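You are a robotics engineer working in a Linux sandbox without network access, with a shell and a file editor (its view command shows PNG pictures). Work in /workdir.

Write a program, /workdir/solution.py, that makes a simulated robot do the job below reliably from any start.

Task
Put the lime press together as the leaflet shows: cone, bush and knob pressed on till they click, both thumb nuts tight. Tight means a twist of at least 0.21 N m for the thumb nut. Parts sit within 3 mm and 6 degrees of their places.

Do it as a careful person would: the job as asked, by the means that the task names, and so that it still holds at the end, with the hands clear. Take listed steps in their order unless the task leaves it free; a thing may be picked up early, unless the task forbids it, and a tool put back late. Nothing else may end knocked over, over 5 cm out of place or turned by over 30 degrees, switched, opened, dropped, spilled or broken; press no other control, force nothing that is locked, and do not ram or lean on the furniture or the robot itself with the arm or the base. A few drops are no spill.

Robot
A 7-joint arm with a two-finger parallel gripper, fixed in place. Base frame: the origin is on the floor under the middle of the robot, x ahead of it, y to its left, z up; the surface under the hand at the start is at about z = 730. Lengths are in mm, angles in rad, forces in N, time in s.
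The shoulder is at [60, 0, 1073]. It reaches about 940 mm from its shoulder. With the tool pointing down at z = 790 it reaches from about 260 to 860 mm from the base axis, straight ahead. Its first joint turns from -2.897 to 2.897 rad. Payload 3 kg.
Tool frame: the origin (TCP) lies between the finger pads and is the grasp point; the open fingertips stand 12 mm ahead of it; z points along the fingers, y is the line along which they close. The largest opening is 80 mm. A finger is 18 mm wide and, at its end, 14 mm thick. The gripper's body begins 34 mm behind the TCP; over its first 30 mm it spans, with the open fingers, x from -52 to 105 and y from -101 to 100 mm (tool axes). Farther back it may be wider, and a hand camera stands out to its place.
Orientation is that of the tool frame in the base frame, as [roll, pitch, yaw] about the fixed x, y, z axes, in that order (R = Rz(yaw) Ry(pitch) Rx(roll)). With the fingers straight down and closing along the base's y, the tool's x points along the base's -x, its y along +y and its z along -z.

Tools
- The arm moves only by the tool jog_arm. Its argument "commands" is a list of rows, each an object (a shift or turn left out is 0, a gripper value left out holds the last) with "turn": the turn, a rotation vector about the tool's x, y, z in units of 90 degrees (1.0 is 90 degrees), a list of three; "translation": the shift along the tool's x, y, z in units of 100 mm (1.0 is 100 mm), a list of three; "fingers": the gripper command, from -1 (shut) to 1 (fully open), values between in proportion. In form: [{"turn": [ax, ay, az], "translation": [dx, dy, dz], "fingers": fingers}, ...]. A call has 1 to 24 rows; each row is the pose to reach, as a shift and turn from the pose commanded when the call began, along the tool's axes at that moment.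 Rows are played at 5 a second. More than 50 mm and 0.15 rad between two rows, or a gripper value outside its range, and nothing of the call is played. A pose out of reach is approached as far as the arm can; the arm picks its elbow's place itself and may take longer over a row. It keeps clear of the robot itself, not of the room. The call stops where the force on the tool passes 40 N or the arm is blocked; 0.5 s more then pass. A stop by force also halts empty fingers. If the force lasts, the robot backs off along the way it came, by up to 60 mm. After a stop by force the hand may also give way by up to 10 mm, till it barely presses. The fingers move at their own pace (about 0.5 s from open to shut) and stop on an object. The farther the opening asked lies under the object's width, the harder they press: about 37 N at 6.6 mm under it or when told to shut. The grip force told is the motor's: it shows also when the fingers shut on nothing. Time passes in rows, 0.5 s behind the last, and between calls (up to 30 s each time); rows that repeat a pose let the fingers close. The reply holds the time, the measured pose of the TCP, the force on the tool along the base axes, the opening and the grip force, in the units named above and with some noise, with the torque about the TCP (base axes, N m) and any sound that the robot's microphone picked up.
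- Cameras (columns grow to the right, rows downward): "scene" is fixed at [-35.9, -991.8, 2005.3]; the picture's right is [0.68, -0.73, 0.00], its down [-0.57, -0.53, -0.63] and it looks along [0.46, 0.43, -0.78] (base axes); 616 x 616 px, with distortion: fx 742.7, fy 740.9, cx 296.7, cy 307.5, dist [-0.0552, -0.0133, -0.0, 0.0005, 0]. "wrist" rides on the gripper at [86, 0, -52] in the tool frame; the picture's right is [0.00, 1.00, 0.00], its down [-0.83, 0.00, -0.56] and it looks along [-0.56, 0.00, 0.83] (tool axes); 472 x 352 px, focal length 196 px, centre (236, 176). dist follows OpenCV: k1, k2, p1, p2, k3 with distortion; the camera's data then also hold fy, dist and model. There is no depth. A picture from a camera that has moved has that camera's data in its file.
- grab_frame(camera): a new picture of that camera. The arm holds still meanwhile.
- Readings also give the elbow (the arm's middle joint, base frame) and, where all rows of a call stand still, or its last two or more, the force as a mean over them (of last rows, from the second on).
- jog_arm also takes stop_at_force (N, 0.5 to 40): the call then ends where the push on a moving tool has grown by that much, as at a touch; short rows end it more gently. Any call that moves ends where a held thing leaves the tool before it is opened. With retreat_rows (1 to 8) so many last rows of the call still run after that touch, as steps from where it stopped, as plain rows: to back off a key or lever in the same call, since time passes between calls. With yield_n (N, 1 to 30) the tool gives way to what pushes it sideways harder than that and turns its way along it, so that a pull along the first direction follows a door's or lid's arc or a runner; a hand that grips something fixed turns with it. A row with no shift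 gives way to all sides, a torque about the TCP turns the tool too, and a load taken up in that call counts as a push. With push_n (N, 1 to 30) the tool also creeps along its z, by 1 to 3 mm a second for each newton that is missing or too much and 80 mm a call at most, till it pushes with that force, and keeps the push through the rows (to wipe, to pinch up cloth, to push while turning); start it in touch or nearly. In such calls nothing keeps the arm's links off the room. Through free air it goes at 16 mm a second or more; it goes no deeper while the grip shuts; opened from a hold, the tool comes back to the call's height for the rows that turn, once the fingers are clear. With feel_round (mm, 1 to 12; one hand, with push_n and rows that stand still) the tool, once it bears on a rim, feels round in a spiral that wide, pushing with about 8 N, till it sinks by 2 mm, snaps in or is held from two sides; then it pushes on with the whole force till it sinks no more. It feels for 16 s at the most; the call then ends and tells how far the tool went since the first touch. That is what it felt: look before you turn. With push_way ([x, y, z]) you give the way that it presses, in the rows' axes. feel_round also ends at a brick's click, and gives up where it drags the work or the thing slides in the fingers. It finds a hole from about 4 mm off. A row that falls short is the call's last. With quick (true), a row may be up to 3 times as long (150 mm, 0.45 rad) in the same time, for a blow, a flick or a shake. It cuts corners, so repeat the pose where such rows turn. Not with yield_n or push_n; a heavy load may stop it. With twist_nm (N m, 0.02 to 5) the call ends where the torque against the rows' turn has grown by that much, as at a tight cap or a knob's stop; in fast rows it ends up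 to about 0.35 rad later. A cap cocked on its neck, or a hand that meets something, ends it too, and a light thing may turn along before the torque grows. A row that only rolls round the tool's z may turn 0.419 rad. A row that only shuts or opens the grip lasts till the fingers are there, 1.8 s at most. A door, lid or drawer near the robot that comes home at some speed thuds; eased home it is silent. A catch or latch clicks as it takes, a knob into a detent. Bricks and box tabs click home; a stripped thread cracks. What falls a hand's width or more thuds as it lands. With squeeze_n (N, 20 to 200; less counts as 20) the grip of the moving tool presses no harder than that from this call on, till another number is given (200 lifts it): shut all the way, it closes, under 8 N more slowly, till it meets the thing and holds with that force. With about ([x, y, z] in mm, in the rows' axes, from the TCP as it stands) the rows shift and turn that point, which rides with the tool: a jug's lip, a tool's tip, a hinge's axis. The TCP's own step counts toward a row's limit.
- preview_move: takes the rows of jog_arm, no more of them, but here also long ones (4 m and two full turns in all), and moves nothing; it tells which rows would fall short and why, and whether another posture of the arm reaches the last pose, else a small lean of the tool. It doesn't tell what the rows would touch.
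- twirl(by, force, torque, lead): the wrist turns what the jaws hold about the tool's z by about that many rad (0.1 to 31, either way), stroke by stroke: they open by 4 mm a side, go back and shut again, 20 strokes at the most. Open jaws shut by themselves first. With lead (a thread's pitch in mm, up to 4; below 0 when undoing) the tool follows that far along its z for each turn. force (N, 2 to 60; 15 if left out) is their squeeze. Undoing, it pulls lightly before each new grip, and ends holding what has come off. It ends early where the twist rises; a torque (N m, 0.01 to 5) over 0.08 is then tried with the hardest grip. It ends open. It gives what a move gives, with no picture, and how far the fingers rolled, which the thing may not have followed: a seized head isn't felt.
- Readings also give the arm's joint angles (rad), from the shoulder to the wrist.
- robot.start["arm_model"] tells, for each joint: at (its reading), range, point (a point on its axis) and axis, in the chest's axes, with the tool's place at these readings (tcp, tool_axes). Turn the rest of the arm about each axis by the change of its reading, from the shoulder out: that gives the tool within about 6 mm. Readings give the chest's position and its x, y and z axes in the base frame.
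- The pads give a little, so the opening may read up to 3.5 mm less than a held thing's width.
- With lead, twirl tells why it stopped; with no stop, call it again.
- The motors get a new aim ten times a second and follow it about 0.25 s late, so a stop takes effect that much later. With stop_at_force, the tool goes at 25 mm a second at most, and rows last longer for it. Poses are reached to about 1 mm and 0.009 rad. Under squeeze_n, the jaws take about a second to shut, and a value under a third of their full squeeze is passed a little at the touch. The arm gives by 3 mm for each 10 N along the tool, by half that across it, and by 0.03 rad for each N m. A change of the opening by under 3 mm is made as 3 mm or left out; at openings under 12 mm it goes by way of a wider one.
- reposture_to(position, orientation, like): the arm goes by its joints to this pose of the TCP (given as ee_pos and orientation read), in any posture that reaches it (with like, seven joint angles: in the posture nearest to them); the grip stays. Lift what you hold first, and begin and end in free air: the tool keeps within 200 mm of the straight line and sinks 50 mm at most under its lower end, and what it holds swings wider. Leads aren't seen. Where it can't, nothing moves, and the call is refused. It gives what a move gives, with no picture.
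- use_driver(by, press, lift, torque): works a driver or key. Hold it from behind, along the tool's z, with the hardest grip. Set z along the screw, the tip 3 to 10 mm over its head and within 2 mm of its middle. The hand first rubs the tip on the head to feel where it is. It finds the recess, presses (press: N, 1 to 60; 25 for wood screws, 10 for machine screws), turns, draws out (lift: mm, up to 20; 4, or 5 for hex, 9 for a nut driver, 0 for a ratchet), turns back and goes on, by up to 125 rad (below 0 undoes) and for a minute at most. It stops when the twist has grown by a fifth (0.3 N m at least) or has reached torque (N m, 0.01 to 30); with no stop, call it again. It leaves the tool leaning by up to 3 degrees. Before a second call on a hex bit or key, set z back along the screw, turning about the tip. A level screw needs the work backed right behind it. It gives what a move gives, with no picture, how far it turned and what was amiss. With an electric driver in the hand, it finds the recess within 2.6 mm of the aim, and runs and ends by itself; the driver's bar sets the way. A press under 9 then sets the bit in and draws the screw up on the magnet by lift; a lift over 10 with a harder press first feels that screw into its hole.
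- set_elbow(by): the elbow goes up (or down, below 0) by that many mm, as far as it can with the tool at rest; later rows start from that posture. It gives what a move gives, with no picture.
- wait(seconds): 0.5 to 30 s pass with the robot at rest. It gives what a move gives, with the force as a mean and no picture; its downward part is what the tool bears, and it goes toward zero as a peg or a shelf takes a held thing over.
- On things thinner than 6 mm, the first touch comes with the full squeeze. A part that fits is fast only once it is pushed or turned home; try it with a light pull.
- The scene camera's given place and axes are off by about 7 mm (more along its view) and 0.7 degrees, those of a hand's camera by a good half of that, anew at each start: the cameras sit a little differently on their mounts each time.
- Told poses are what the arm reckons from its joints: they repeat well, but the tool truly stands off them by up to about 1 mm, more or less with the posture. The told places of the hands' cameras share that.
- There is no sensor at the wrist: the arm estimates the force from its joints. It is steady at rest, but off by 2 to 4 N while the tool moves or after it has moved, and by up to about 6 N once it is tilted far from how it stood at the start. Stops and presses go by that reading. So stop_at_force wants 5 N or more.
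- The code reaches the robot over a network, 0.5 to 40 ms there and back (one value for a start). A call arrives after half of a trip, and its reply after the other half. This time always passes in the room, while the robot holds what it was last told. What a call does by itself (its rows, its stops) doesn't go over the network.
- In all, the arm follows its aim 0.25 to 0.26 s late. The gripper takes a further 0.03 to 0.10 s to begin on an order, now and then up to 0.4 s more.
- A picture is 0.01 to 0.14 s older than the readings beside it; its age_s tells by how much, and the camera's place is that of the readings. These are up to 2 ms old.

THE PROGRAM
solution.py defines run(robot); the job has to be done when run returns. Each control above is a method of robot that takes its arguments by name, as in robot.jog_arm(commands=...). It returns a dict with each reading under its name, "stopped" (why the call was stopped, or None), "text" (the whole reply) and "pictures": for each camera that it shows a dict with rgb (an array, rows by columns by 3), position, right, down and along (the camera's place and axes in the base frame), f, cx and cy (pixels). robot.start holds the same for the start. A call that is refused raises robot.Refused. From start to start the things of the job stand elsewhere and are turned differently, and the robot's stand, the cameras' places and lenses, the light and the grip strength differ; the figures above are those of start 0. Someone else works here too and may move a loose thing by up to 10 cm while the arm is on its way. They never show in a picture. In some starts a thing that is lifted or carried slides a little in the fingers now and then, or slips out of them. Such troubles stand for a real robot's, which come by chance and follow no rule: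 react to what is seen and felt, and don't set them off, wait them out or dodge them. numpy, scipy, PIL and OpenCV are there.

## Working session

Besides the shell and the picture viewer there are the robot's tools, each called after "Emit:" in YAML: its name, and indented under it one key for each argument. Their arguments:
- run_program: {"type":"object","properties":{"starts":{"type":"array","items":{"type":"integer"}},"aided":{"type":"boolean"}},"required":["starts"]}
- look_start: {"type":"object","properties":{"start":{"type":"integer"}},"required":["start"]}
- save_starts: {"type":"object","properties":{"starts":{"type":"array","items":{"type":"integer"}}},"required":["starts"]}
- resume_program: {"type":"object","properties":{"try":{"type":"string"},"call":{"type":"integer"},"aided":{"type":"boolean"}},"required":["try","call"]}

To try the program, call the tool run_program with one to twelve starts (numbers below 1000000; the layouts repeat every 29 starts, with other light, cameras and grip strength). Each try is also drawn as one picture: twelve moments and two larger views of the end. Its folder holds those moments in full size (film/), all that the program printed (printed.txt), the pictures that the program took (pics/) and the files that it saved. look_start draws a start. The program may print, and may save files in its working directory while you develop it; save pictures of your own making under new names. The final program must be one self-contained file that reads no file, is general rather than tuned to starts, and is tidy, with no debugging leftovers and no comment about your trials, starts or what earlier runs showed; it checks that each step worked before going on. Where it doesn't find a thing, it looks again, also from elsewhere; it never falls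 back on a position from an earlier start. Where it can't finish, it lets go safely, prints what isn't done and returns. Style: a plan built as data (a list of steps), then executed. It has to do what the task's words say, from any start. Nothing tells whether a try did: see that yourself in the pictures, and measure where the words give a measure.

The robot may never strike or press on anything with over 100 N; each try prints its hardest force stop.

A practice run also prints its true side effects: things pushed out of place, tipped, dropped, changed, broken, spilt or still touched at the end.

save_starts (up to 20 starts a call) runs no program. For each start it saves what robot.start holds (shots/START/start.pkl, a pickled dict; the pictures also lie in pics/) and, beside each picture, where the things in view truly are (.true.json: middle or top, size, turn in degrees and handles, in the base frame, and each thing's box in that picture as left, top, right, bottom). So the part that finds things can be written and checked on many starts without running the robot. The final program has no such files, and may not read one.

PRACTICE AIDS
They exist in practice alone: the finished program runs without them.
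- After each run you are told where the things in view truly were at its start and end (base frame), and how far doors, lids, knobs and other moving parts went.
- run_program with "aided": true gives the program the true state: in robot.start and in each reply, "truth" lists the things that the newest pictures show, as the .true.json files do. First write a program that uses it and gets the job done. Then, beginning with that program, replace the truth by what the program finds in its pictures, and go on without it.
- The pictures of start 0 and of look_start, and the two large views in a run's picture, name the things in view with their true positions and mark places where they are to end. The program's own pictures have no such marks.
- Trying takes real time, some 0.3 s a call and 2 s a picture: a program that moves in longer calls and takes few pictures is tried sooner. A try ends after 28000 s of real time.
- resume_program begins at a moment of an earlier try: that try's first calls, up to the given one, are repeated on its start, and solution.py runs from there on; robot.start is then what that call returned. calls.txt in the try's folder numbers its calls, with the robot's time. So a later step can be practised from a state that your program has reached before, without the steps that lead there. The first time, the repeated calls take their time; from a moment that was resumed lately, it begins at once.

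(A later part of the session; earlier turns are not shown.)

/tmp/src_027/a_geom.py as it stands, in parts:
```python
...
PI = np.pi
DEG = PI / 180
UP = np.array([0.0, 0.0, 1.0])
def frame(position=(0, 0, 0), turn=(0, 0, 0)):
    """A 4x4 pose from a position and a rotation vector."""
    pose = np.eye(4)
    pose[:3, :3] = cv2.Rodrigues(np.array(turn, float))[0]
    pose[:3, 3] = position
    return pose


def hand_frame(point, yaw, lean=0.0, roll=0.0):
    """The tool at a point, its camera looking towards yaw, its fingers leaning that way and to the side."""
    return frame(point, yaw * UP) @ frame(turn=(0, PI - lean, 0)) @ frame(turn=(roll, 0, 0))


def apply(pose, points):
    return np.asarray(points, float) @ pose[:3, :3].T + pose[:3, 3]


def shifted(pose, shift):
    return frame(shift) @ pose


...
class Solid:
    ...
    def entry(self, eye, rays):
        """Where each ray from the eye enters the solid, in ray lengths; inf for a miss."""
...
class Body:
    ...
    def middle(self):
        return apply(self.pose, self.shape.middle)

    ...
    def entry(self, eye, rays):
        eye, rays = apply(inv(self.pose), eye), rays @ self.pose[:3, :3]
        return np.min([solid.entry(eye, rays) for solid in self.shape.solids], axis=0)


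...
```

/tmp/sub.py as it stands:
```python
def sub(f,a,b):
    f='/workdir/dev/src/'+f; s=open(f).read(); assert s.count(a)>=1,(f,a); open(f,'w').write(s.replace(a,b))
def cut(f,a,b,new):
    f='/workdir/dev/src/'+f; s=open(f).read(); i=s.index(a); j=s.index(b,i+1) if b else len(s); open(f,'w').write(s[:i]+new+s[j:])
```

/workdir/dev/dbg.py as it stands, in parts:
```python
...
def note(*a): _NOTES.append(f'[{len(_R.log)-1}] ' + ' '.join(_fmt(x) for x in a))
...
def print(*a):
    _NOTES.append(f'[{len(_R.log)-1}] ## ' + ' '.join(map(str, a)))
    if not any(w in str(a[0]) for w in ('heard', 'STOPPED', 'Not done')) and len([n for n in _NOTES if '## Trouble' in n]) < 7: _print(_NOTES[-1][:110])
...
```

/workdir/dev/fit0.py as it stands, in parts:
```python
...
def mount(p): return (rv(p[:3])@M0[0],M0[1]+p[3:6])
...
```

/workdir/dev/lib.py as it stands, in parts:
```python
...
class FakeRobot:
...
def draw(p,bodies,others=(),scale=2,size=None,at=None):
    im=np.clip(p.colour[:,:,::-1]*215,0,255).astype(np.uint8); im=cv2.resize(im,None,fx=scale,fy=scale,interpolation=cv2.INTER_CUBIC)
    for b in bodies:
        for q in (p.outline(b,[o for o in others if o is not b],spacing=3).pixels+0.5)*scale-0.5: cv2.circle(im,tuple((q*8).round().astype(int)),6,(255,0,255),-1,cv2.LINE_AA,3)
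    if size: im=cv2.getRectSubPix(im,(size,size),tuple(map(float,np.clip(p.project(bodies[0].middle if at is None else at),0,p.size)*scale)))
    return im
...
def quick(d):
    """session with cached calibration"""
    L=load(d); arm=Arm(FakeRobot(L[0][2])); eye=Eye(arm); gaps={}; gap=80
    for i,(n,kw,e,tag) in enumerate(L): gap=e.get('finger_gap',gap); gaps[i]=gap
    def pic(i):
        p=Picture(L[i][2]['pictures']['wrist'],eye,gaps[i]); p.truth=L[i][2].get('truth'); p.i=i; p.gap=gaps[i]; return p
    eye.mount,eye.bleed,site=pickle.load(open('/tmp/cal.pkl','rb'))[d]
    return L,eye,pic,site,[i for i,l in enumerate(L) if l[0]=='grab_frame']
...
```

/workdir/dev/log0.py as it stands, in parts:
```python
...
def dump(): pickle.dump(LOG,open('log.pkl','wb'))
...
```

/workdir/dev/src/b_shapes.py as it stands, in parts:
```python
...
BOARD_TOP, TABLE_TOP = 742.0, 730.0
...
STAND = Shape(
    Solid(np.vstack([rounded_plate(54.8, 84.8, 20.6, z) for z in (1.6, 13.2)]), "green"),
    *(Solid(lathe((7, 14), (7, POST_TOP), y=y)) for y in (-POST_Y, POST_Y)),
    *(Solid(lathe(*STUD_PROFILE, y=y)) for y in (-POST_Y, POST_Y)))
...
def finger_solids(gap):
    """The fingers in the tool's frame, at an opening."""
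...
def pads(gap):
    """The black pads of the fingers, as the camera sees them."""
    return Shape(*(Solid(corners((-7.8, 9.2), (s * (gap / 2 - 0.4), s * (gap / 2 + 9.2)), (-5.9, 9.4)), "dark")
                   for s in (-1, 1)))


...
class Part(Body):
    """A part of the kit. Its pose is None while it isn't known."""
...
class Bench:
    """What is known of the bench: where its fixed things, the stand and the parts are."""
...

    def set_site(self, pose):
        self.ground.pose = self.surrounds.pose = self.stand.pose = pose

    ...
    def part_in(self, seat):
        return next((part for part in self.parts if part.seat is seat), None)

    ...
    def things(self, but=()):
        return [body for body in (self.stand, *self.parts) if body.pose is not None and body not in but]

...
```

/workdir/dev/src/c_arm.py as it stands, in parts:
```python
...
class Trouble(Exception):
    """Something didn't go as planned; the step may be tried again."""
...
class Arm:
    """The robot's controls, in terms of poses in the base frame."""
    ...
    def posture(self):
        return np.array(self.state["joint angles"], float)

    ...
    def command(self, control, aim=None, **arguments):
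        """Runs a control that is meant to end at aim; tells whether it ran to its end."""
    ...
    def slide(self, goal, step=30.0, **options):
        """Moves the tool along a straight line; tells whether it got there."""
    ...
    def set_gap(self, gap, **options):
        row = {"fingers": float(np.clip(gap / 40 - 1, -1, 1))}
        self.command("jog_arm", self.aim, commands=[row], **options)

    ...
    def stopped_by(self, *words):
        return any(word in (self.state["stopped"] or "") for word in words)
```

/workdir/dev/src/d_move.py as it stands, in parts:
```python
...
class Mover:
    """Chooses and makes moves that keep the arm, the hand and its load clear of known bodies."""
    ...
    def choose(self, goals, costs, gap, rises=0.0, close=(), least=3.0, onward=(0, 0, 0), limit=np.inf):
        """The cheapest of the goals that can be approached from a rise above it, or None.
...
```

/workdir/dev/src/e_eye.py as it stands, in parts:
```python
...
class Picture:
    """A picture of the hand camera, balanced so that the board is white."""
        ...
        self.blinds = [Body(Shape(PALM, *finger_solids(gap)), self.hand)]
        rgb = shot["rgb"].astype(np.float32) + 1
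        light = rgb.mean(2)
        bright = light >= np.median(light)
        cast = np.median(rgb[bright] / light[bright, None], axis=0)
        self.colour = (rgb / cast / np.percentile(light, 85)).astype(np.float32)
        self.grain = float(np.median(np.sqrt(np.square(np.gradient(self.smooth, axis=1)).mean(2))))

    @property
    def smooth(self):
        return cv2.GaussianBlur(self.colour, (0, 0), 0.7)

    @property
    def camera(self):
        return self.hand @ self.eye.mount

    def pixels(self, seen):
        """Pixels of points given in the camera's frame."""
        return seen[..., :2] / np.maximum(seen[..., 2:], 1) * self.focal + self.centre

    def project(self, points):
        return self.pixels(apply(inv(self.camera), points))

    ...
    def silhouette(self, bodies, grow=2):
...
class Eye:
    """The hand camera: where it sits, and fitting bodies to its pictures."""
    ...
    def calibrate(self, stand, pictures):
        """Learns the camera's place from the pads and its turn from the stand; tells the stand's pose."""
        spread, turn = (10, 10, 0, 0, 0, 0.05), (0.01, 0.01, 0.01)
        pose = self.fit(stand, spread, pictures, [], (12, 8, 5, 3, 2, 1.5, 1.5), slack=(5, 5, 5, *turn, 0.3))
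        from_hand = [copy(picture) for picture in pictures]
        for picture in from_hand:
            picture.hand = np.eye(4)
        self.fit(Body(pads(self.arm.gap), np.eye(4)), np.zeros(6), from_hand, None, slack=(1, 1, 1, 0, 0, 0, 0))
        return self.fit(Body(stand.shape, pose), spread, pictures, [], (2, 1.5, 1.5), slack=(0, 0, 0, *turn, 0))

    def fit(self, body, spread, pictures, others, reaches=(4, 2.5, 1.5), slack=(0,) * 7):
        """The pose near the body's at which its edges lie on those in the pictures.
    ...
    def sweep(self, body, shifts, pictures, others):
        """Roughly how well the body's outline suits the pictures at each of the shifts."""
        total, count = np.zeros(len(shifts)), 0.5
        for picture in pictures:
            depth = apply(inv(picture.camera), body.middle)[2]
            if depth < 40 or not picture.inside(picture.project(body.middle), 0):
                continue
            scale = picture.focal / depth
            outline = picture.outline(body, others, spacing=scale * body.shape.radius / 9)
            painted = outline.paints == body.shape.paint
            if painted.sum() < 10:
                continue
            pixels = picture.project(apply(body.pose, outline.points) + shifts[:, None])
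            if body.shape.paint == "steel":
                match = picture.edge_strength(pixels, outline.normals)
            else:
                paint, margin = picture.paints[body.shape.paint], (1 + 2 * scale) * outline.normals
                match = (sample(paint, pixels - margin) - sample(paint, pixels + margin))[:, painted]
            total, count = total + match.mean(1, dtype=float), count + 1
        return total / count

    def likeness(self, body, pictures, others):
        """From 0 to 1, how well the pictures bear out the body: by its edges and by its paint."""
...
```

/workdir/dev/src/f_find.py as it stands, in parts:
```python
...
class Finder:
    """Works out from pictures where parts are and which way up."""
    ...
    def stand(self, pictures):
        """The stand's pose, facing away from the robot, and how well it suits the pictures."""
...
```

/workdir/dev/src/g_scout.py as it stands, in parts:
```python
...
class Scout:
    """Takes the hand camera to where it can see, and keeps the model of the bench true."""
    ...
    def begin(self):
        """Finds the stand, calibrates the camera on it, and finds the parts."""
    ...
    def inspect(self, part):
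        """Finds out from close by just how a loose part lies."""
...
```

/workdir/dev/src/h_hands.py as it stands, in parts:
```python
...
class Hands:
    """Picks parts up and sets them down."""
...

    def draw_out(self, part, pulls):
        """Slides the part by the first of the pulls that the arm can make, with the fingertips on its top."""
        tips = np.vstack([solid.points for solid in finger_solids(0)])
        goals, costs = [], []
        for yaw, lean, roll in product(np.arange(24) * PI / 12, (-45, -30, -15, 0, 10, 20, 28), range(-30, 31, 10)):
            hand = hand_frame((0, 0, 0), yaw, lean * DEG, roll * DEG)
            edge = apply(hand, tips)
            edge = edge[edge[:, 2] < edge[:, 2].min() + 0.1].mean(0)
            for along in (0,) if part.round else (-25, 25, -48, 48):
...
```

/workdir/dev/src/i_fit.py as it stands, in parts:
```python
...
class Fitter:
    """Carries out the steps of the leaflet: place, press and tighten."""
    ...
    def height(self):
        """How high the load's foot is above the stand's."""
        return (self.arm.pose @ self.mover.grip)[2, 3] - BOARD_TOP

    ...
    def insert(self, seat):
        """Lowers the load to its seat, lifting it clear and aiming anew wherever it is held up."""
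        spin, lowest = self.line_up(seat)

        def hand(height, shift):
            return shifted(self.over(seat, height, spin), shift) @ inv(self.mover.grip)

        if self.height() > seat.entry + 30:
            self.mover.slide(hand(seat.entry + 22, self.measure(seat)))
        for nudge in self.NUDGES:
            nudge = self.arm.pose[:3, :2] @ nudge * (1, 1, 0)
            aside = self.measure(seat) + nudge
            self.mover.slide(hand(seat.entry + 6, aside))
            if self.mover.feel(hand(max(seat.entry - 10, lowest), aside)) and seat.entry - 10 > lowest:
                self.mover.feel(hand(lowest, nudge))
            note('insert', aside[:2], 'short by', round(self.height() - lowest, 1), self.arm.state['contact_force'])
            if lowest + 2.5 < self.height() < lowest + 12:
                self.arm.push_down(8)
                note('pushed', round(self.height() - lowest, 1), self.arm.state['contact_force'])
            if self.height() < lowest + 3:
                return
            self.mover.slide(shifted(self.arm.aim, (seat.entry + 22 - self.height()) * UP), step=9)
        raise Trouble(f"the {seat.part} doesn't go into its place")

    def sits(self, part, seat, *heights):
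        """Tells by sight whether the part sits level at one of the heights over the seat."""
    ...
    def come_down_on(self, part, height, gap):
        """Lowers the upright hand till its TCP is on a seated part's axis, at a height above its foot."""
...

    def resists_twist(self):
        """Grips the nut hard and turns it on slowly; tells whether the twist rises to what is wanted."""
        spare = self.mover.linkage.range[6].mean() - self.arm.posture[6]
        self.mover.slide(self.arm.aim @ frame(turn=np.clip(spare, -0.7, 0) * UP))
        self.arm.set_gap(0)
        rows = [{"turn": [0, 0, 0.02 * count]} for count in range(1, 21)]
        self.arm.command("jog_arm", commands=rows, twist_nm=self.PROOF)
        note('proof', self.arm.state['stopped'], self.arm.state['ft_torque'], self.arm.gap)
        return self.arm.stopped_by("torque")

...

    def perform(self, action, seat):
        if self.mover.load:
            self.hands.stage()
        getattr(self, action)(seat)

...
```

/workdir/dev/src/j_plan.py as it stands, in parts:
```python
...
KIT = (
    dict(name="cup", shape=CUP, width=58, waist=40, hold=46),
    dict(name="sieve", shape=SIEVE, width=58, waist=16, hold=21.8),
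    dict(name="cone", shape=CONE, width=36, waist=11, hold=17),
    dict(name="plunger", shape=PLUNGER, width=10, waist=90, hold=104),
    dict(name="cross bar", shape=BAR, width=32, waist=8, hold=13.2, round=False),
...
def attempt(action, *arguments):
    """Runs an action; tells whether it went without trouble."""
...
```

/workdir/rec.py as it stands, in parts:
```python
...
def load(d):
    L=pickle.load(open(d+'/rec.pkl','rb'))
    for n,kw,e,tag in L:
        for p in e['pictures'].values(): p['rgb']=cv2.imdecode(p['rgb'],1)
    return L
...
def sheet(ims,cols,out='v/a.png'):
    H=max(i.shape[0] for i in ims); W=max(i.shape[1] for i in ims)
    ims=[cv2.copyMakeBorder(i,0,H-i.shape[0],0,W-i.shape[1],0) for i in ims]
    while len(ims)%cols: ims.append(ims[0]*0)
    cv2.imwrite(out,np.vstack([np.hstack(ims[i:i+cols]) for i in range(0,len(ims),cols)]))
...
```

View /workdir/v/a.png

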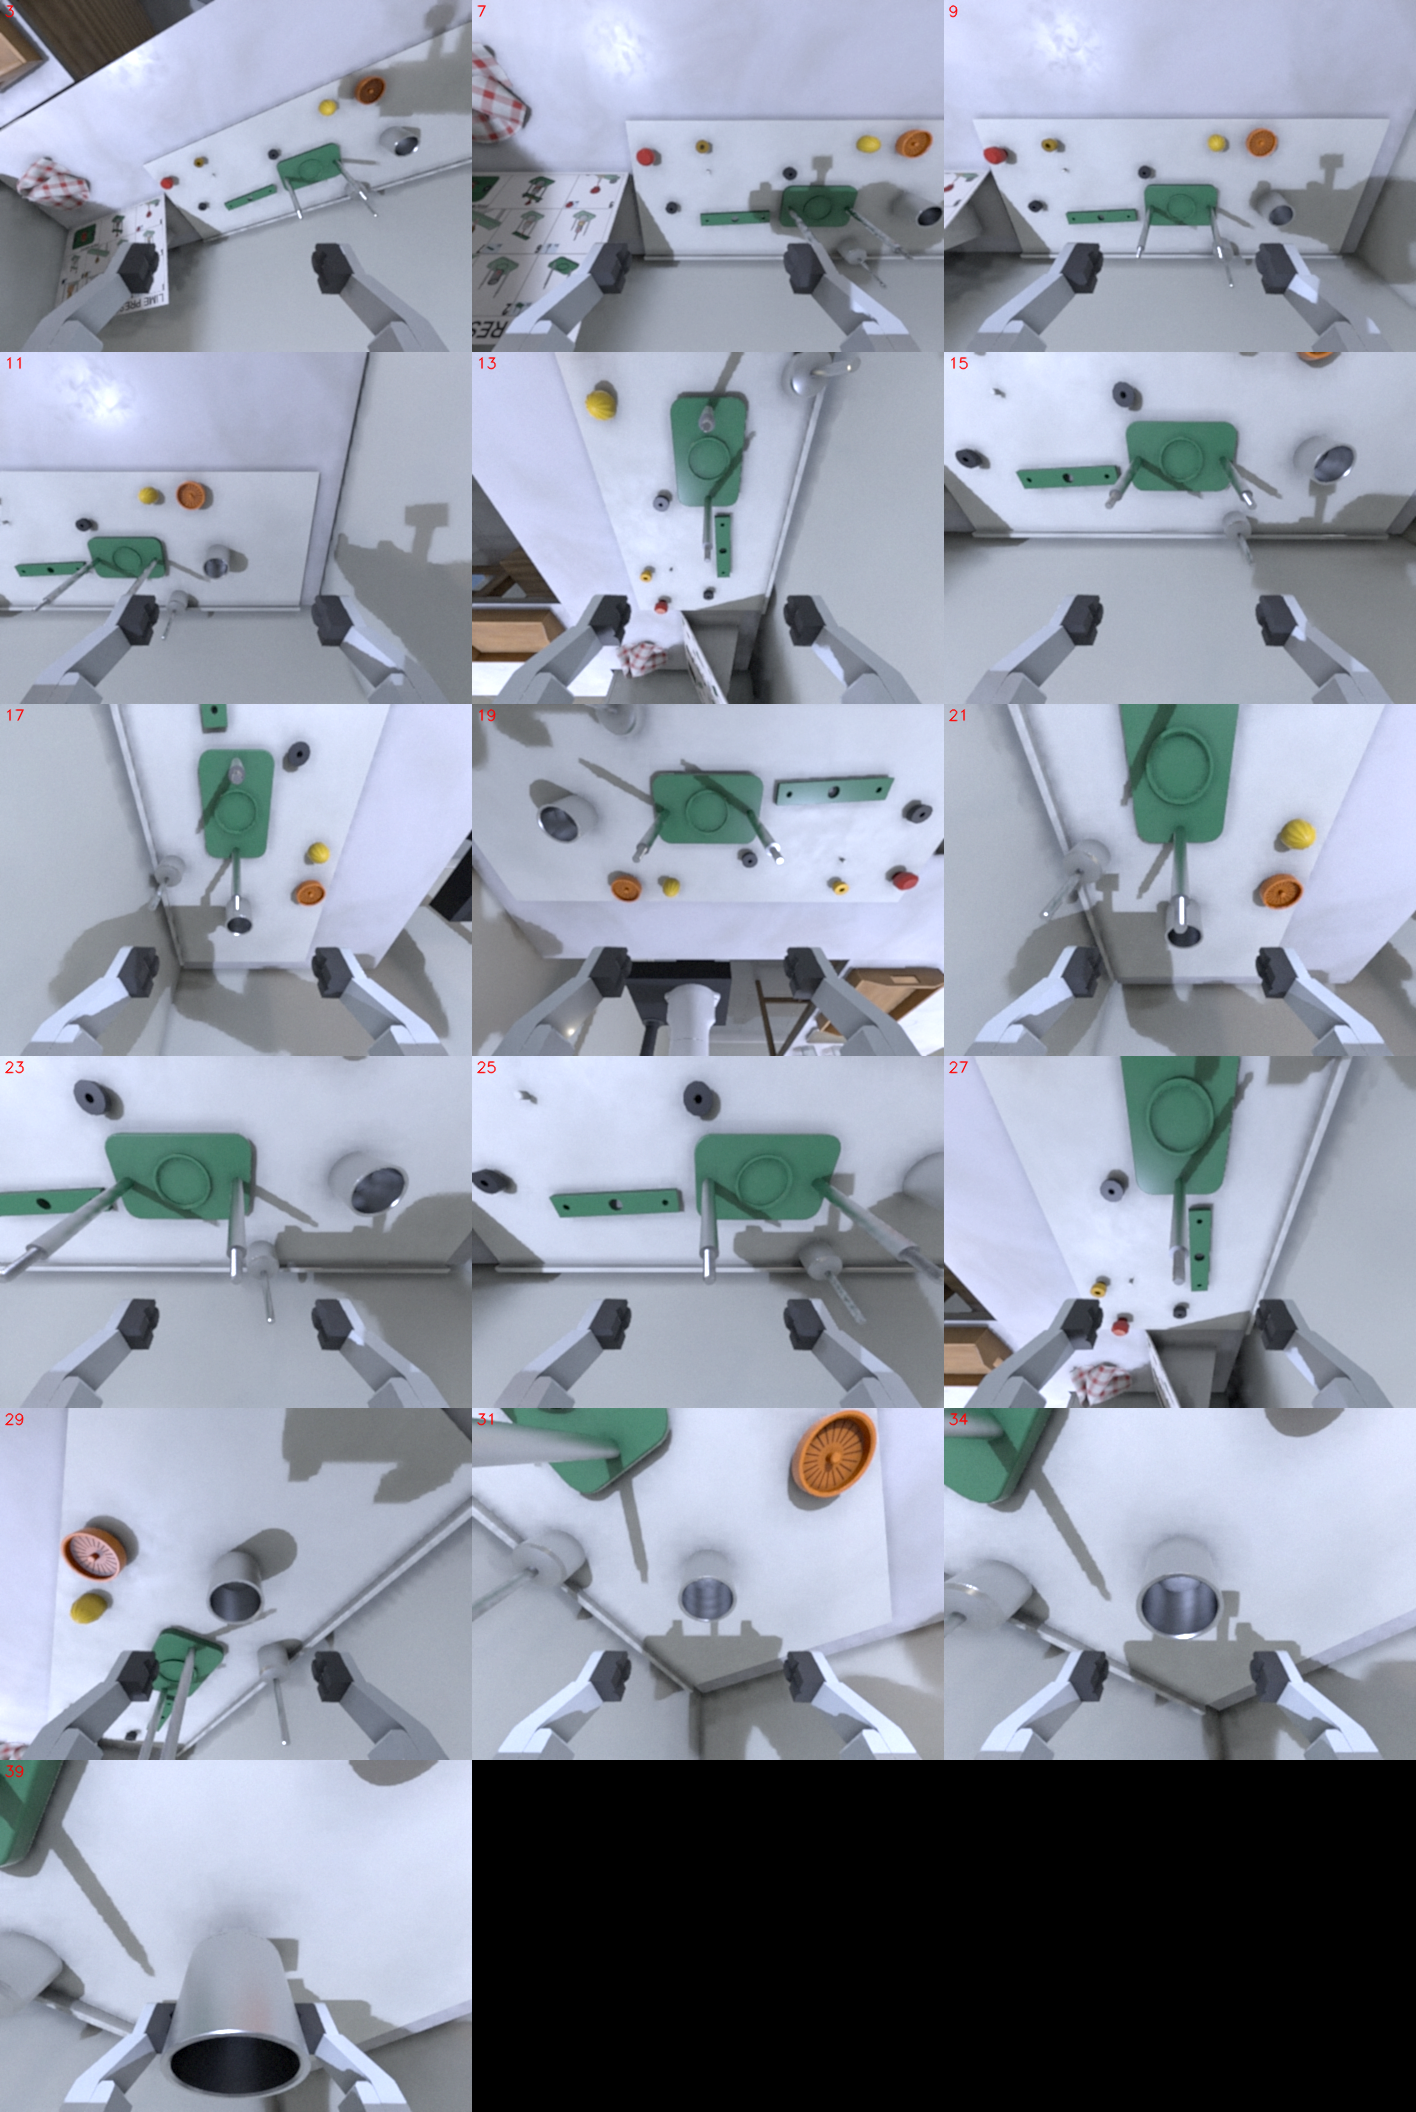

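```bash
cd /workdir; cat > /tmp/t40.py <<'E'
exec(open('/workdir/dev/lib.py').read())
from multiprocessing import Pool
def job(d):
    L=load(d); arm=Arm(FakeRobot(L[0][2])); eye=Eye(arm); gaps={}; gap=80
    for i,(n,kw,e,tag) in enumerate(L): gap=e.get('finger_gap',gap); gaps[i]=gap
    idx=[i for i,l in enumerate(L) if l[0]=='grab_frame']; P=[Picture(L[i][2]['pictures']['wrist'],eye,gaps[i]) for i in idx[:12]]
    l,pose=Finder(eye,Bench([])).stand(P[:1]); stand=Body(STAND,pose)
    def m(): 
        c=eye.mount@inv(eye.told_mount); return np.r_[eye.mount[:3,3]-eye.told_mount[:3,3],Rotation.from_matrix(c[:3,:3]).as_rotvec()/DEG,eye.bleed]
    spread, turn = (10, 10, 0, 0, 0, 0.05), (0.01, 0.01, 0.01)
    pose = eye.fit(stand, spread, P, [], (12, 8, 5, 3, 2, 1.5, 1.5), slack=(5, 5, 5, *turn, 0.3)); a=m(); la=eye.likeness(Body(STAND,pose),P,[])
    H=[copy(p) for p in P]
    for p in H: p.hand=np.eye(4)
    pd=Body(pads(gaps[idx[11]]), np.eye(4)); l0=eye.likeness(pd,H,[]) if 0 else 0
    eye.fit(pd, np.zeros(6), H, None, slack=(1, 1, 1, 0, 0, 0, 0)); b=m()
    pose=eye.fit(Body(stand.shape, pose), spread, P, [], (2, 1.5, 1.5), slack=(0, 0, 0, *turn, 0)); c=m(); lc=eye.likeness(Body(STAND,pose),P,[])
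    return d[5:],a,b[:3]-a[:3],c[3:6]-a[3:6],round(la,2),round(lc,2),P[0].focal,(eye.mount,eye.bleed,pose)
R=sorted(glob.glob('runs/03[012]*'))
cal=pickle.load(open('/tmp/cal.pkl','rb'))
with Pool(4) as p:
    for d,r in zip(R,p.map(job,R)): print(*r[:-1]); cal[d]=r[-1]
pickle.dump(cal,open('/tmp/cal.pkl','wb'))
E
nproc; OMP_NUM_THREADS=1 python3 /tmp/t40.py
```

```text
2
030_start0 [-1.61  1.76 -5.36 -0.36  0.14 -0.16  0.18] [-0.01 -1.06 -0.08] [-0.24  0.02  0.06] 0.77 0.74 196.3
030_start1 [ 2.57  0.53  2.85 -0.07 -0.16 -0.17  0.19] [0.31 0.17 0.34] [ 0.05 -0.09 -0.01] 0.67 0.66 196.3
030_start15 [-2.42  1.5   1.91 -0.39 -0.06 -0.1   0.26] [ 0.33 -0.62 -0.02] [-0.13 -0.06  0.03] 0.72 0.7 196.3
030_start19 [ 0.41  1.13 -1.37 -0.27  0.38 -0.21  0.18] [ 0.8  -0.36 -0.37] [-0.09 -0.14  0.01] 0.77 0.74 196.3
030_start25 [-3.29 -4.73 -0.22 -0.37 -0.27  0.16  0.29] [-0.25  0.53 -0.37] [ 0.12  0.07 -0.02] 0.73 0.72 196.3
030_start9 [-1.64  3.33 -4.58  0.3  -0.1   0.25  0.24] [ 0.26 -0.23  0.21] [-0.06 -0.06  0.01] 0.63 0.62 196.3
031_start10 [-1.42 -0.28 -1.26 -0.   -0.45  0.16  0.25] [-0.47 -0.06 -0.36] [-0.01  0.12  0.02] 0.73 0.72 196.3
031_start11 [ 3.7  -2.19  2.26 -0.17 -0.21 -0.5   0.13] [-0.18 -0.65  0.45] [-0.16  0.    0.02] 0.79 0.77 196.3
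031_start12 [-5.52  1.09  7.95 -0.   -0.25  0.6   0.15] [-0.29 -0.11 -0.25] [-0.03  0.08  0.02] 0.79 0.79 196.3
031_start14 [-2.63  0.52  2.84  0.1  -0.37 -0.17  0.17] [ 0.28 -1.25 -0.22] [-0.29 -0.03  0.03] 0.76 0.72 196.3
031_start16 [-2.13  2.17 -3.2   0.25 -0.08 -0.63  0.14] [-0.2  -0.54 -0.77] [-0.13  0.1   0.04] 0.75 0.74 196.3
031_start3 [  7.12   1.4  -12.71   0.04  -0.39  -0.15   0.29] [0.48 0.41 0.24] [ 0.09 -0.11 -0.03] 0.69 0.68 196.3
031_start4 [-2.04 -0.5   6.51 -0.44 -0.   -0.59  0.21] [-0.54  0.03 -0.03] [0.   0.11 0.  ] 0.73 0.72 196.3
031_start6 [ 2.19  4.58  0.85 -0.09 -0.41 -0.37  0.15] [ 0.03 -0.36 -0.13] [-0.08  0.01  0.02] 0.78 0.78 196.3
031_start8 [-1.02 -0.84 -0.62 -0.04  0.06  0.46  0.14] [0.24 0.39 0.02] [ 0.09 -0.05 -0.03] 0.78 0.77 196.3
032_start17 [ 1.3   0.25  3.67 -0.05 -0.11 -0.07  0.28] [ 0.34 -0.21 -2.05] [-0.08  0.07 -0.01] 0.64 0.6 196.3
032_start18 [-0.11  3.99  1.62 -0.2  -0.3   0.04  0.19] [ 0.53 -0.48 -0.04] [-0.11 -0.1   0.01] 0.75 0.73 196.3
032_start2 [-0.43 -0.1   3.7  -0.09  0.06 -0.23  0.17] [0.28 0.41 0.38] [ 0.09 -0.08 -0.02] 0.77 0.75 196.3
032_start21 [-0.06  1.2  -3.82 -0.36 -0.   -0.14  0.15] [ 0.39 -0.5   0.09] [-0.12 -0.08  0.01] 0.77 0.75 196.3
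032_start22 [ 5.29 -0.67 -2.49 -0.2   0.08 -0.21  0.16] [-0.75 -0.09 -0.2 ] [-0.02  0.17  0.01] 0.75 0.73 196.3
032_start24 [ 0.37  2.15  1.23 -0.41 -0.04  0.45  0.31] [ 0.04  0.07 -0.04] [ 0.02 -0.01 -0.  ] 0.66 0.66 196.3
032_start26 [-1.69 -0.22  1.32 -0.11 -0.05 -0.51  0.14] [-0.64 -0.14 -0.14] [-0.03  0.15  0.01] 0.78 0.76 196.3
032_start27 [ 3.44 -0.73  0.19  0.2   0.32 -0.28  0.27] [-0.1  -0.02 -0.  ] [-0.01  0.02  0.  ] 0.72 0.72 196.3
032_start28 [-0.65  2.17 -3.5  -0.28 -0.43 -0.16  0.19] [-0.44 -0.25 -0.31] [-0.06  0.11  0.03] 0.74 0.74 196.3
```

```bash
cd /workdir; cat > /tmp/t41.py <<'E'
exec(open('/workdir/dev/lib.py').read())
ims=[]
for d in ('runs/032_start17','runs/032_start24','runs/031_start14'):
    L,eye,pic,site,idx=quick(d)
    for i in (idx[2],idx[5],idx[7]):
        p=pic(i); b=Body(pads(p.gap),p.hand); print(d,p.gap)
        for s in (-1,1):
            ims.append(draw(p,[b],scale=5,size=320,at=apply(p.hand,(0,s*45,2))))
sheet(ims,6)
E
python3 /tmp/t41.py
```

```text
runs/032_start17 79.9
runs/032_start17 79.9
runs/032_start17 79.9
runs/032_start24 80.0
runs/032_start24 80.0
runs/032_start24 80.0
runs/031_start14 80.1
runs/031_start14 80.1
runs/031_start14 80.1
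```

View /workdir/v/a.png

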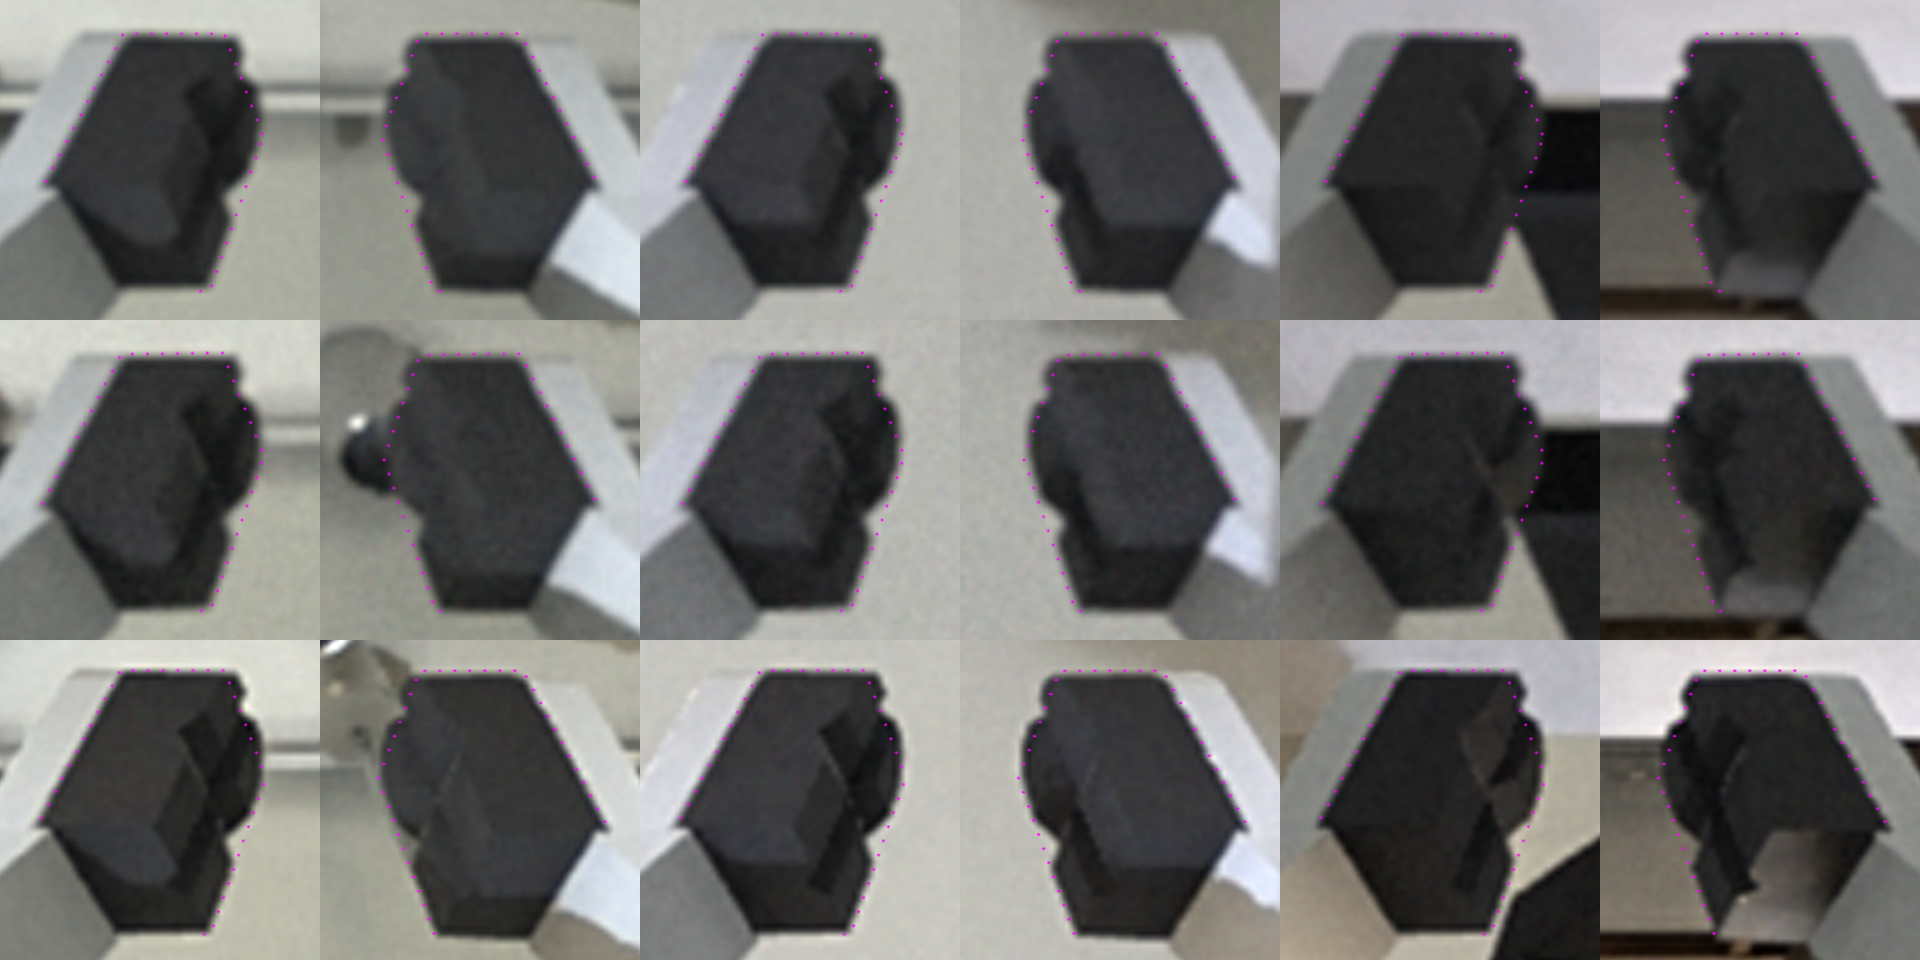

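```bash
cd /workdir; cat > /tmp/t42.py <<'E'
import pickle,glob
for s in range(29):
    st=pickle.load(open(f'shots/{s}/start.pkl','rb')); w=st['pictures']['wrist']
    print(s,{k:v for k,v in w.items() if k not in('rgb','position','right','down','along')},w['rgb'].shape) if s in(0,17) or set(w)!=K else None
    K=set(w) if s==0 else K
E
python3 /tmp/t42.py; for r in 032_start17 032_start24 031_start14 032_start27; do grep '] gap' runs/$r/notes.txt | awk '{printf "%s ", $3}'; echo; done
cat > /tmp/t43.py <<'E'
exec(open('/workdir/dev/lib.py').read())
# stand + pads jointly, with focal and k1 free: report the residual
for d in ('runs/032_start17','runs/032_start24','runs/031_start14','runs/031_start16'):
    L,eye,pic,site,idx=quick(d); P=[pic(i) for i in idx[:12]]; m0,b0=eye.mount,eye.bleed
    for fs in (0.98,0.99,1,1.01,1.02):
        eye.mount,eye.bleed=m0,b0
        for p in P: p.focal=196.3*fs
        pose=eye.fit(Body(STAND,site),(10,10,0,0,0,.05),P,[],(3,2,1.5,1.5),slack=(5,5,5,.01,.01,.01,.3)); a=eye.mount; l=eye.likeness(Body(STAND,pose),P,[])
        H=[copy(p) for p in P]
        for p in H: p.hand=np.eye(4)
        eye.fit(Body(pads(P[-1].gap), np.eye(4)), np.zeros(6), H, None, slack=(1, 1, 1, 0, 0, 0, 0))
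        print(d,fs,round(l,3),(eye.mount-a)[:3,3])
E
python3 /tmp/t43.py
```

```text
0 {'f': 196.3, 'cx': 236.0, 'cy': 176.0, 'age_s': 0.101} (352, 472, 3)
17 {'f': 196.3, 'cx': 236.0, 'cy': 176.0, 'age_s': 0.094} (352, 472, 3)
57.0 56.6 56.2 34.0 9.2 9.6 31.4 27.4 28.5 29.2 36.6 
57.0 56.9 35.0 9.5 31.8 31.7 27.2 29.1 29.3 36.9 
57.1 56.8 35.0 9.5 9.5 31.6 26.6 28.8 29.1 29.1 36.4 
57.6 56.7 34.1 9.6 31.6 26.7 28.5 29.1 36.7 
runs/032_start17 0.98 0.613 [ 1.47 -0.17 -2.15]
runs/032_start17 0.99 0.637 [ 1.03 -0.19 -3.07]
runs/032_start17 1 0.636 [ 0.35 -0.21 -2.06]
runs/032_start17 1.01 0.614 [-0.49 -0.15 -0.91]
runs/032_start17 1.02 0.577 [-0.56 -0.09  0.  ]
runs/032_start24 0.98 0.633 [ 1.06 -0.03 -2.15]
runs/032_start24 0.99 0.661 [ 0.71  0.05 -0.94]
runs/032_start24 1 0.662 [ 0.05  0.07 -0.04]
runs/032_start24 1.01 0.639 [-0.85  0.17  1.19]
runs/032_start24 1.02 0.607 [-1.34  0.28  2.57]
runs/031_start14 0.98 0.699 [ 0.95 -1.26 -2.46]
runs/031_start14 0.99 0.742 [ 0.75 -1.24 -1.14]
runs/031_start14 1 0.757 [ 0.27 -1.25 -0.22]
runs/031_start14 1.01 0.737 [-0.31 -1.04  0.89]
runs/031_start14 1.02 0.699 [-0.79 -0.85  2.05]
runs/031_start16 0.98 0.708 [ 0.49 -0.52 -3.04]
runs/031_start16 0.99 0.744 [ 0.21 -0.58 -1.58]
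runs/031_start16 1 0.753 [-0.2  -0.54 -0.76]
runs/031_start16 1.01 0.733 [-0.84 -0.44  0.25]
runs/031_start16 1.02 0.703 [-1.29 -0.32  1.52]
```

```bash
cd /workdir; grep -n "BOARD_TOP\|TABLE_TOP" dev/src/*.py; cat dev/sub.py
```

```text
dev/src/b_shapes.py:3:BOARD_TOP, TABLE_TOP = 742.0, 730.0
dev/src/b_shapes.py:28:               Solid(corners((-430, 200), (-900, 500), (-60, TABLE_TOP - BOARD_TOP))))
dev/src/b_shapes.py:124:        return [BOARD_TOP] * bool(inside > -doubt) + [TABLE_TOP] * bool(inside < doubt)
dev/src/f_find.py:111:        grid = lattice(*[np.arange(-1100, 1100, 10)] * 2, [BOARD_TOP])[:, :, 0]
dev/src/g_scout.py:50:        ahead = heading(eye + along * (BOARD_TOP - eye[2]) / along[2] - shoulder)
dev/src/g_scout.py:131:        pose = frame((*point[:2], BOARD_TOP + focus[2]), heading(best[:3, 0]) * UP) @ frame(np.negative(focus))
dev/src/h_hands.py:212:                goals.append(shifted(hand, (*spots[i, :2], BOARD_TOP + 0.5) - np.array(foot)))
dev/src/h_hands.py:225:        self.mover.feel(shifted(self.arm.aim, (TABLE_TOP - self.arm.aim[2, 3]) * UP))
dev/src/i_fit.py:21:        return (self.arm.pose @ self.mover.grip)[2, 3] - BOARD_TOP
dev/src/i_fit.py:56:        along = (BOARD_TOP + seat.entry - pose[2, 3]) / pose[2, 2]
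dev/src/i_fit.py:196:        if self.arm.aim[2, 3] < BOARD_TOP + 260:
def sub(f,a,b):
    f='/workdir/dev/src/'+f; s=open(f).read(); assert s.count(a)>=1,(f,a); open(f,'w').write(s.replace(a,b))
def cut(f,a,b,new):
    f='/workdir/dev/src/'+f; s=open(f).read(); i=s.index(a); j=s.index(b,i+1) if b else len(s); open(f,'w').write(s[:i]+new+s[j:])
```

```bash
cd /workdir; cat > /tmp/e7.py <<'E'
exec(open('/workdir/dev/sub.py').read())
sub('b_shapes.py','BOARD_TOP, TABLE_TOP = 742.0, 730.0','BOARD_TOP, BOARD_THICKNESS = 742.0, 12.0')
sub('b_shapes.py','(-60, TABLE_TOP - BOARD_TOP)','(-60, -BOARD_THICKNESS)')
sub('b_shapes.py','''    def set_site(self, pose):''','''    @property
    def top(self):
        """The board's height, as the arm reckons it."""
        return BOARD_TOP if self.site is None else self.site[2, 3]

    def set_site(self, pose):''')
sub('b_shapes.py','[BOARD_TOP] * bool(inside > -doubt) + [TABLE_TOP] * bool(inside < doubt)','[self.top] * bool(inside > -doubt) + [self.top - BOARD_THICKNESS] * bool(inside < doubt)')
sub('f_find.py','* 2, [BOARD_TOP])','* 2, [self.bench.top])')
sub('g_scout.py','BOARD_TOP + focus[2]','self.bench.top + focus[2]')
sub('h_hands.py','BOARD_TOP + 0.5','self.bench.top + 0.5')
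sub('h_hands.py','(TABLE_TOP - self.arm.aim[2, 3])','(self.bench.top - self.arm.aim[2, 3])')
sub('i_fit.py','BOARD_TOP','self.bench.top')
cut('e_eye.py','        spread, turn = (10, 10, 0, 0, 0, 0.05)','        from_hand = ','''        turn = 0.01, 0.01, 0.01
        pose = self.fit(stand, (10, 10, 0, 0, 0, 0.05), pictures, [], (12, 8, 5, 3, 2, 1.5, 1.5), (5, 5, 5, *turn, 0.3))
''')
sub('e_eye.py','''        return self.fit(Body(stand.shape, pose), spread, pictures, [], (2, 1.5, 1.5), slack=(0, 0, 0, *turn, 0))''',
'''        stand = Body(stand.shape, pose)
        return self.fit(stand, (10, 10, 1, 0, 0, 0.05), pictures, [], (3, 2, 1.5, 1.5), (0, 0, 0, *turn, 0))''')
# things may lie on the green plate or bar
sub('f_find.py','''        for picture in pictures:
            pixels = picture.project(grid).reshape(len(grid), -1, 2)
            hidden = picture.silhouette([*picture.blinds, *self.bench.things(but=[part])])''','''        masks = [other for other in self.bench.things(but=[part]) if other.shape.paint != "green" or not part.round]
        for picture in pictures:
            pixels = picture.project(grid).reshape(len(grid), -1, 2)
            hidden = picture.silhouette([*picture.blinds, *masks])''')
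# insertion tolerance
sub('i_fit.py','        for nudge in self.NUDGES:','        for count, nudge in enumerate(self.NUDGES):')
sub('i_fit.py','if self.height() < lowest + 3:','if self.height() < lowest + min(3 + 0.4 * count, 4.5):')
# tightening
cut('i_fit.py','    def resists_twist','    def perform','''    def resists_twist(self, part):
        """Grips the nut hard and turns it on slowly; tells whether the twist rises to what is wanted."""
        spare = self.mover.linkage.range[6].mean() - self.arm.posture[6]
        self.mover.slide(self.arm.aim @ frame(turn=np.clip(spare, -0.7, 0) * UP))
        self.arm.set_gap(0)
        if self.arm.gap < part.width - 7:
            raise Trouble(f"the fingers missed the {part.name}")
        rows = [{"turn": [0, 0, 0.02 * count]} for count in range(1, 21)]
        self.arm.command("jog_arm", commands=rows, twist_nm=self.PROOF)
        note('proof', self.arm.state['stopped'], self.arm.state['ft_torque'], self.arm.gap)
        tight = self.arm.stopped_by("torque")
        self.arm.set_gap(part.width + 12)
        return tight

    def tighten(self, seat):
        """Runs the nut down its stud till the twist shows that it is tight."""
        part = self.bench.part_in(seat)
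        self.come_down_on(part, part.hold, part.width + 10)
        left = (part.pose[2, 3] - self.bench.top - seat.height) / self.PITCH * 2 * PI
        tight = left < 20 and self.resists_twist(part)
        for _ in range(4):
            if not tight:
                turn = float(np.clip(left + 6, 6, 24))
                self.arm.command("twirl", by=turn, force=20, torque=self.TWIST, lead=self.PITCH)
                note('twirl', round(turn), self.arm.pose[:3, 3], self.arm.state['stopped'], self.arm.state.get('fingers rolled'), self.arm.state['contact_force'])
                left -= self.arm.state.get("fingers rolled", turn)
                tight = self.resists_twist(part)
        self.mover.slide(shifted(self.arm.aim, 45 * UP))
        part.fast = self.sits(part, seat, seat.height) and tight
        if not part.fast:
            raise Trouble(f"the {part.name} isn't tight")

''')
# drag from the trailing side
cut('h_hands.py','    def draw_out','        self.arm.set_gap(0)\n        goal = ','''    def touches(self, part, pull):
        """Tool poses with the shut fingertips on the part, where the pull won't tip it, and their costs."""
        tips = np.vstack([solid.points for solid in finger_solids(0)])
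        if part.round:
            offsets = [-0.25 * part.width * pull / norm(pull)]
        else:
            offsets = [along * part.pose[:3, 0] for along in (-25, 25, -48, 48)]
        goals, costs = [], []
        for yaw, lean, roll in product(np.arange(24) * PI / 12, (-45, -30, -15, 0, 10, 20, 28), range(-30, 31, 10)):
            hand = hand_frame((0, 0, 0), yaw, lean * DEG, roll * DEG)
            edge = apply(hand, tips)
            edge = edge[edge[:, 2] < edge[:, 2].min() + 0.1].mean(0)
            for offset in offsets:
                spot = part.middle + offset + 100 * UP
                spot[2] -= min(part.entry(spot, -UP[None])[0], 100)
                goals.append(shifted(hand, spot + 2 * UP - edge))
                costs.append(norm(offset) / 60 + abs(lean) / 40 + abs(roll) / 20)
        return goals, costs

    def draw_out(self, part, pulls):
        """Slides the part by the first of the pulls that the arm can make, with the fingertips on its top."""
        for pull in pulls:
            approach = self.mover.choose(*self.touches(part, pull), 0, 50, close=[part], onward=pull)
            if approach:
                break
        else:
            raise Trouble(f"the {part.name} can't be reached")
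''')
E
python3 /tmp/e7.py
cat > dev/x3.py <<'E'

def _run(robot):
    mover = Mover(Arm(robot), Bench([Part(pose=None, **entry) for entry in KIT]))
    scout = Scout(mover); hands = Hands(scout); fitter = Fitter(hands); scout.begin(); arm = mover.arm
    nut = max(mover.bench.parts[6:8], key=lambda p: norm(p.middle[:2]))
    scout.inspect(nut)
    for k in range(2):
        pulls, frees = hands.pulls(nut)
        attempt(hands.draw_out, nut, pulls); attempt(scout.inspect, nut)
E
./build.sh dev/x3.py
```

```text
1784 solution.py
```

Emit:
run_program:
  starts: [26,2,22]
  aided: true

```text
start 26: the program ran to its end; ended at 179 s after 67 calls; force stops 0; side effects: none; picture: runs/033_start26/film.png
truly, at the start (base frame, mm): steel juice cup middle [704.0, 211.0, 772.0], turned 16.0 degrees; pip sieve middle [537.0, 25.0, 754.0], turned -164.0 degrees; plunger middle [804.0, 281.0, 804.0], turned -33.0 degrees; cross bar middle [702.0, -286.0, 748.0], turned 41.0 degrees; ribbed cone middle [564.0, 347.0, 760.0], turned -79.0 degrees; guide bush middle [565.0, -208.0, 752.0], turned -146.0 degrees; thumb nut middle [616.0, 154.0, 750.0], turned -27.0 degrees; thumb nut middle [816.0, -176.0, 750.0], turned 52.0 degrees; push knob middle [538.0, -93.0, 757.0], turned -144.0 degrees; press stand middle [682.0, 0.0, 829.0], turned -90.0 degrees; white board middle [662.0, 0.0, 742.0], turned -90.0 degrees
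truly, at the end (base frame, mm): steel juice cup middle [704.0, 211.0, 772.0], turned 16.0 degrees; pip sieve middle [537.0, 25.0, 754.0], turned -164.0 degrees; plunger middle [804.0, 281.0, 804.0], turned -33.0 degrees; cross bar middle [702.0, -286.0, 748.0], turned 41.0 degrees; ribbed cone middle [564.0, 347.0, 760.0], turned -79.0 degrees; guide bush middle [565.0, -208.0, 752.0], turned -146.0 degrees; thumb nut middle [616.0, 154.0, 750.0], turned -27.0 degrees; thumb nut middle [667.0, -179.0, 750.0], turned 51.0 degrees; push knob middle [538.0, -93.0, 757.0], turned -144.0 degrees; press stand middle [682.0, 0.0, 829.0], turned -90.0 degrees; white board middle [662.0, 0.0, 742.0], turned -90.0 degrees

start 2: the program ran to its end; ended at 182 s after 71 calls; force stops 0; side effects: none; picture: runs/033_start2/film.png
truly, at the start (base frame, mm): steel juice cup middle [844.0, 380.0, 772.0], turned -162.0 degrees; pip sieve middle [691.0, 423.0, 754.0], turned -32.0 degrees; plunger middle [826.0, 92.0, 804.0], turned -6.0 degrees; cross bar middle [799.0, -281.0, 748.0], turned 72.0 degrees; ribbed cone middle [650.0, 239.0, 760.0], turned -141.0 degrees; guide bush middle [594.0, -206.0, 752.0], turned -111.0 degrees; thumb nut middle [689.0, -133.0, 750.0], turned -101.0 degrees; thumb nut middle [860.0, -72.0, 750.0], turned 80.0 degrees; push knob middle [644.0, -339.0, 757.0], turned 158.0 degrees; press stand middle [732.0, 50.0, 829.0], turned -90.0 degrees; white board middle [712.0, 50.0, 742.0], turned -90.0 degrees
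truly, at the end (base frame, mm): steel juice cup middle [844.0, 380.0, 772.0], turned -162.0 degrees; pip sieve middle [691.0, 423.0, 754.0], turned -32.0 degrees; plunger middle [826.0, 92.0, 804.0], turned -6.0 degrees; cross bar middle [799.0, -281.0, 748.0], turned 71.0 degrees; ribbed cone middle [650.0, 239.0, 760.0], turned -141.0 degrees; guide bush middle [594.0, -206.0, 752.0], turned -111.0 degrees; thumb nut middle [689.0, -133.0, 750.0], turned -101.0 degrees; thumb nut middle [698.0, -92.0, 750.0], turned 67.0 degrees; push knob middle [644.0, -339.0, 757.0], turned 158.0 degrees; press stand middle [732.0, 50.0, 829.0], turned -90.0 degrees; white board middle [712.0, 50.0, 742.0], turned -90.0 degrees

start 22: the program ran to its end; ended at 189 s after 74 calls; force stops 0; side effects: none; picture: runs/033_start22/film.png
truly, at the start (base frame, mm): steel juice cup middle [761.0, 116.0, 772.0], turned -171.0 degrees; pip sieve middle [553.0, 34.0, 754.0], turned 97.0 degrees; plunger middle [769.0, 286.0, 804.0], turned -109.0 degrees; cross bar middle [716.0, -396.0, 748.0], turned 156.0 degrees; ribbed cone middle [573.0, 194.0, 760.0], turned -77.0 degrees; guide bush middle [624.0, -243.0, 752.0], turned -113.0 degrees; thumb nut middle [566.0, -48.0, 750.0], turned 41.0 degrees; thumb nut middle [801.0, -225.0, 750.0], turned -169.0 degrees; push knob middle [546.0, -311.0, 757.0], turned 1.0 degrees
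truly, at the end (base frame, mm): steel juice cup middle [761.0, 116.0, 772.0], turned -172.0 degrees; pip sieve middle [553.0, 34.0, 754.0], turned 97.0 degrees; plunger middle [769.0, 286.0, 804.0], turned -109.0 degrees; cross bar middle [716.0, -396.0, 748.0], turned 156.0 degrees; ribbed cone middle [573.0, 194.0, 760.0], turned -77.0 degrees; guide bush middle [624.0, -243.0, 752.0], turned -113.0 degrees; thumb nut middle [566.0, -48.0, 750.0], turned 41.0 degrees; thumb nut middle [731.0, -212.0, 750.0], turned 176.0 degrees; push knob middle [546.0, -311.0, 757.0], turned 1.0 degrees; press stand middle [682.0, -50.0, 829.0], turned -90.0 degrees; white board middle [662.0, -50.0, 742.0], turned -90.0 degrees
```

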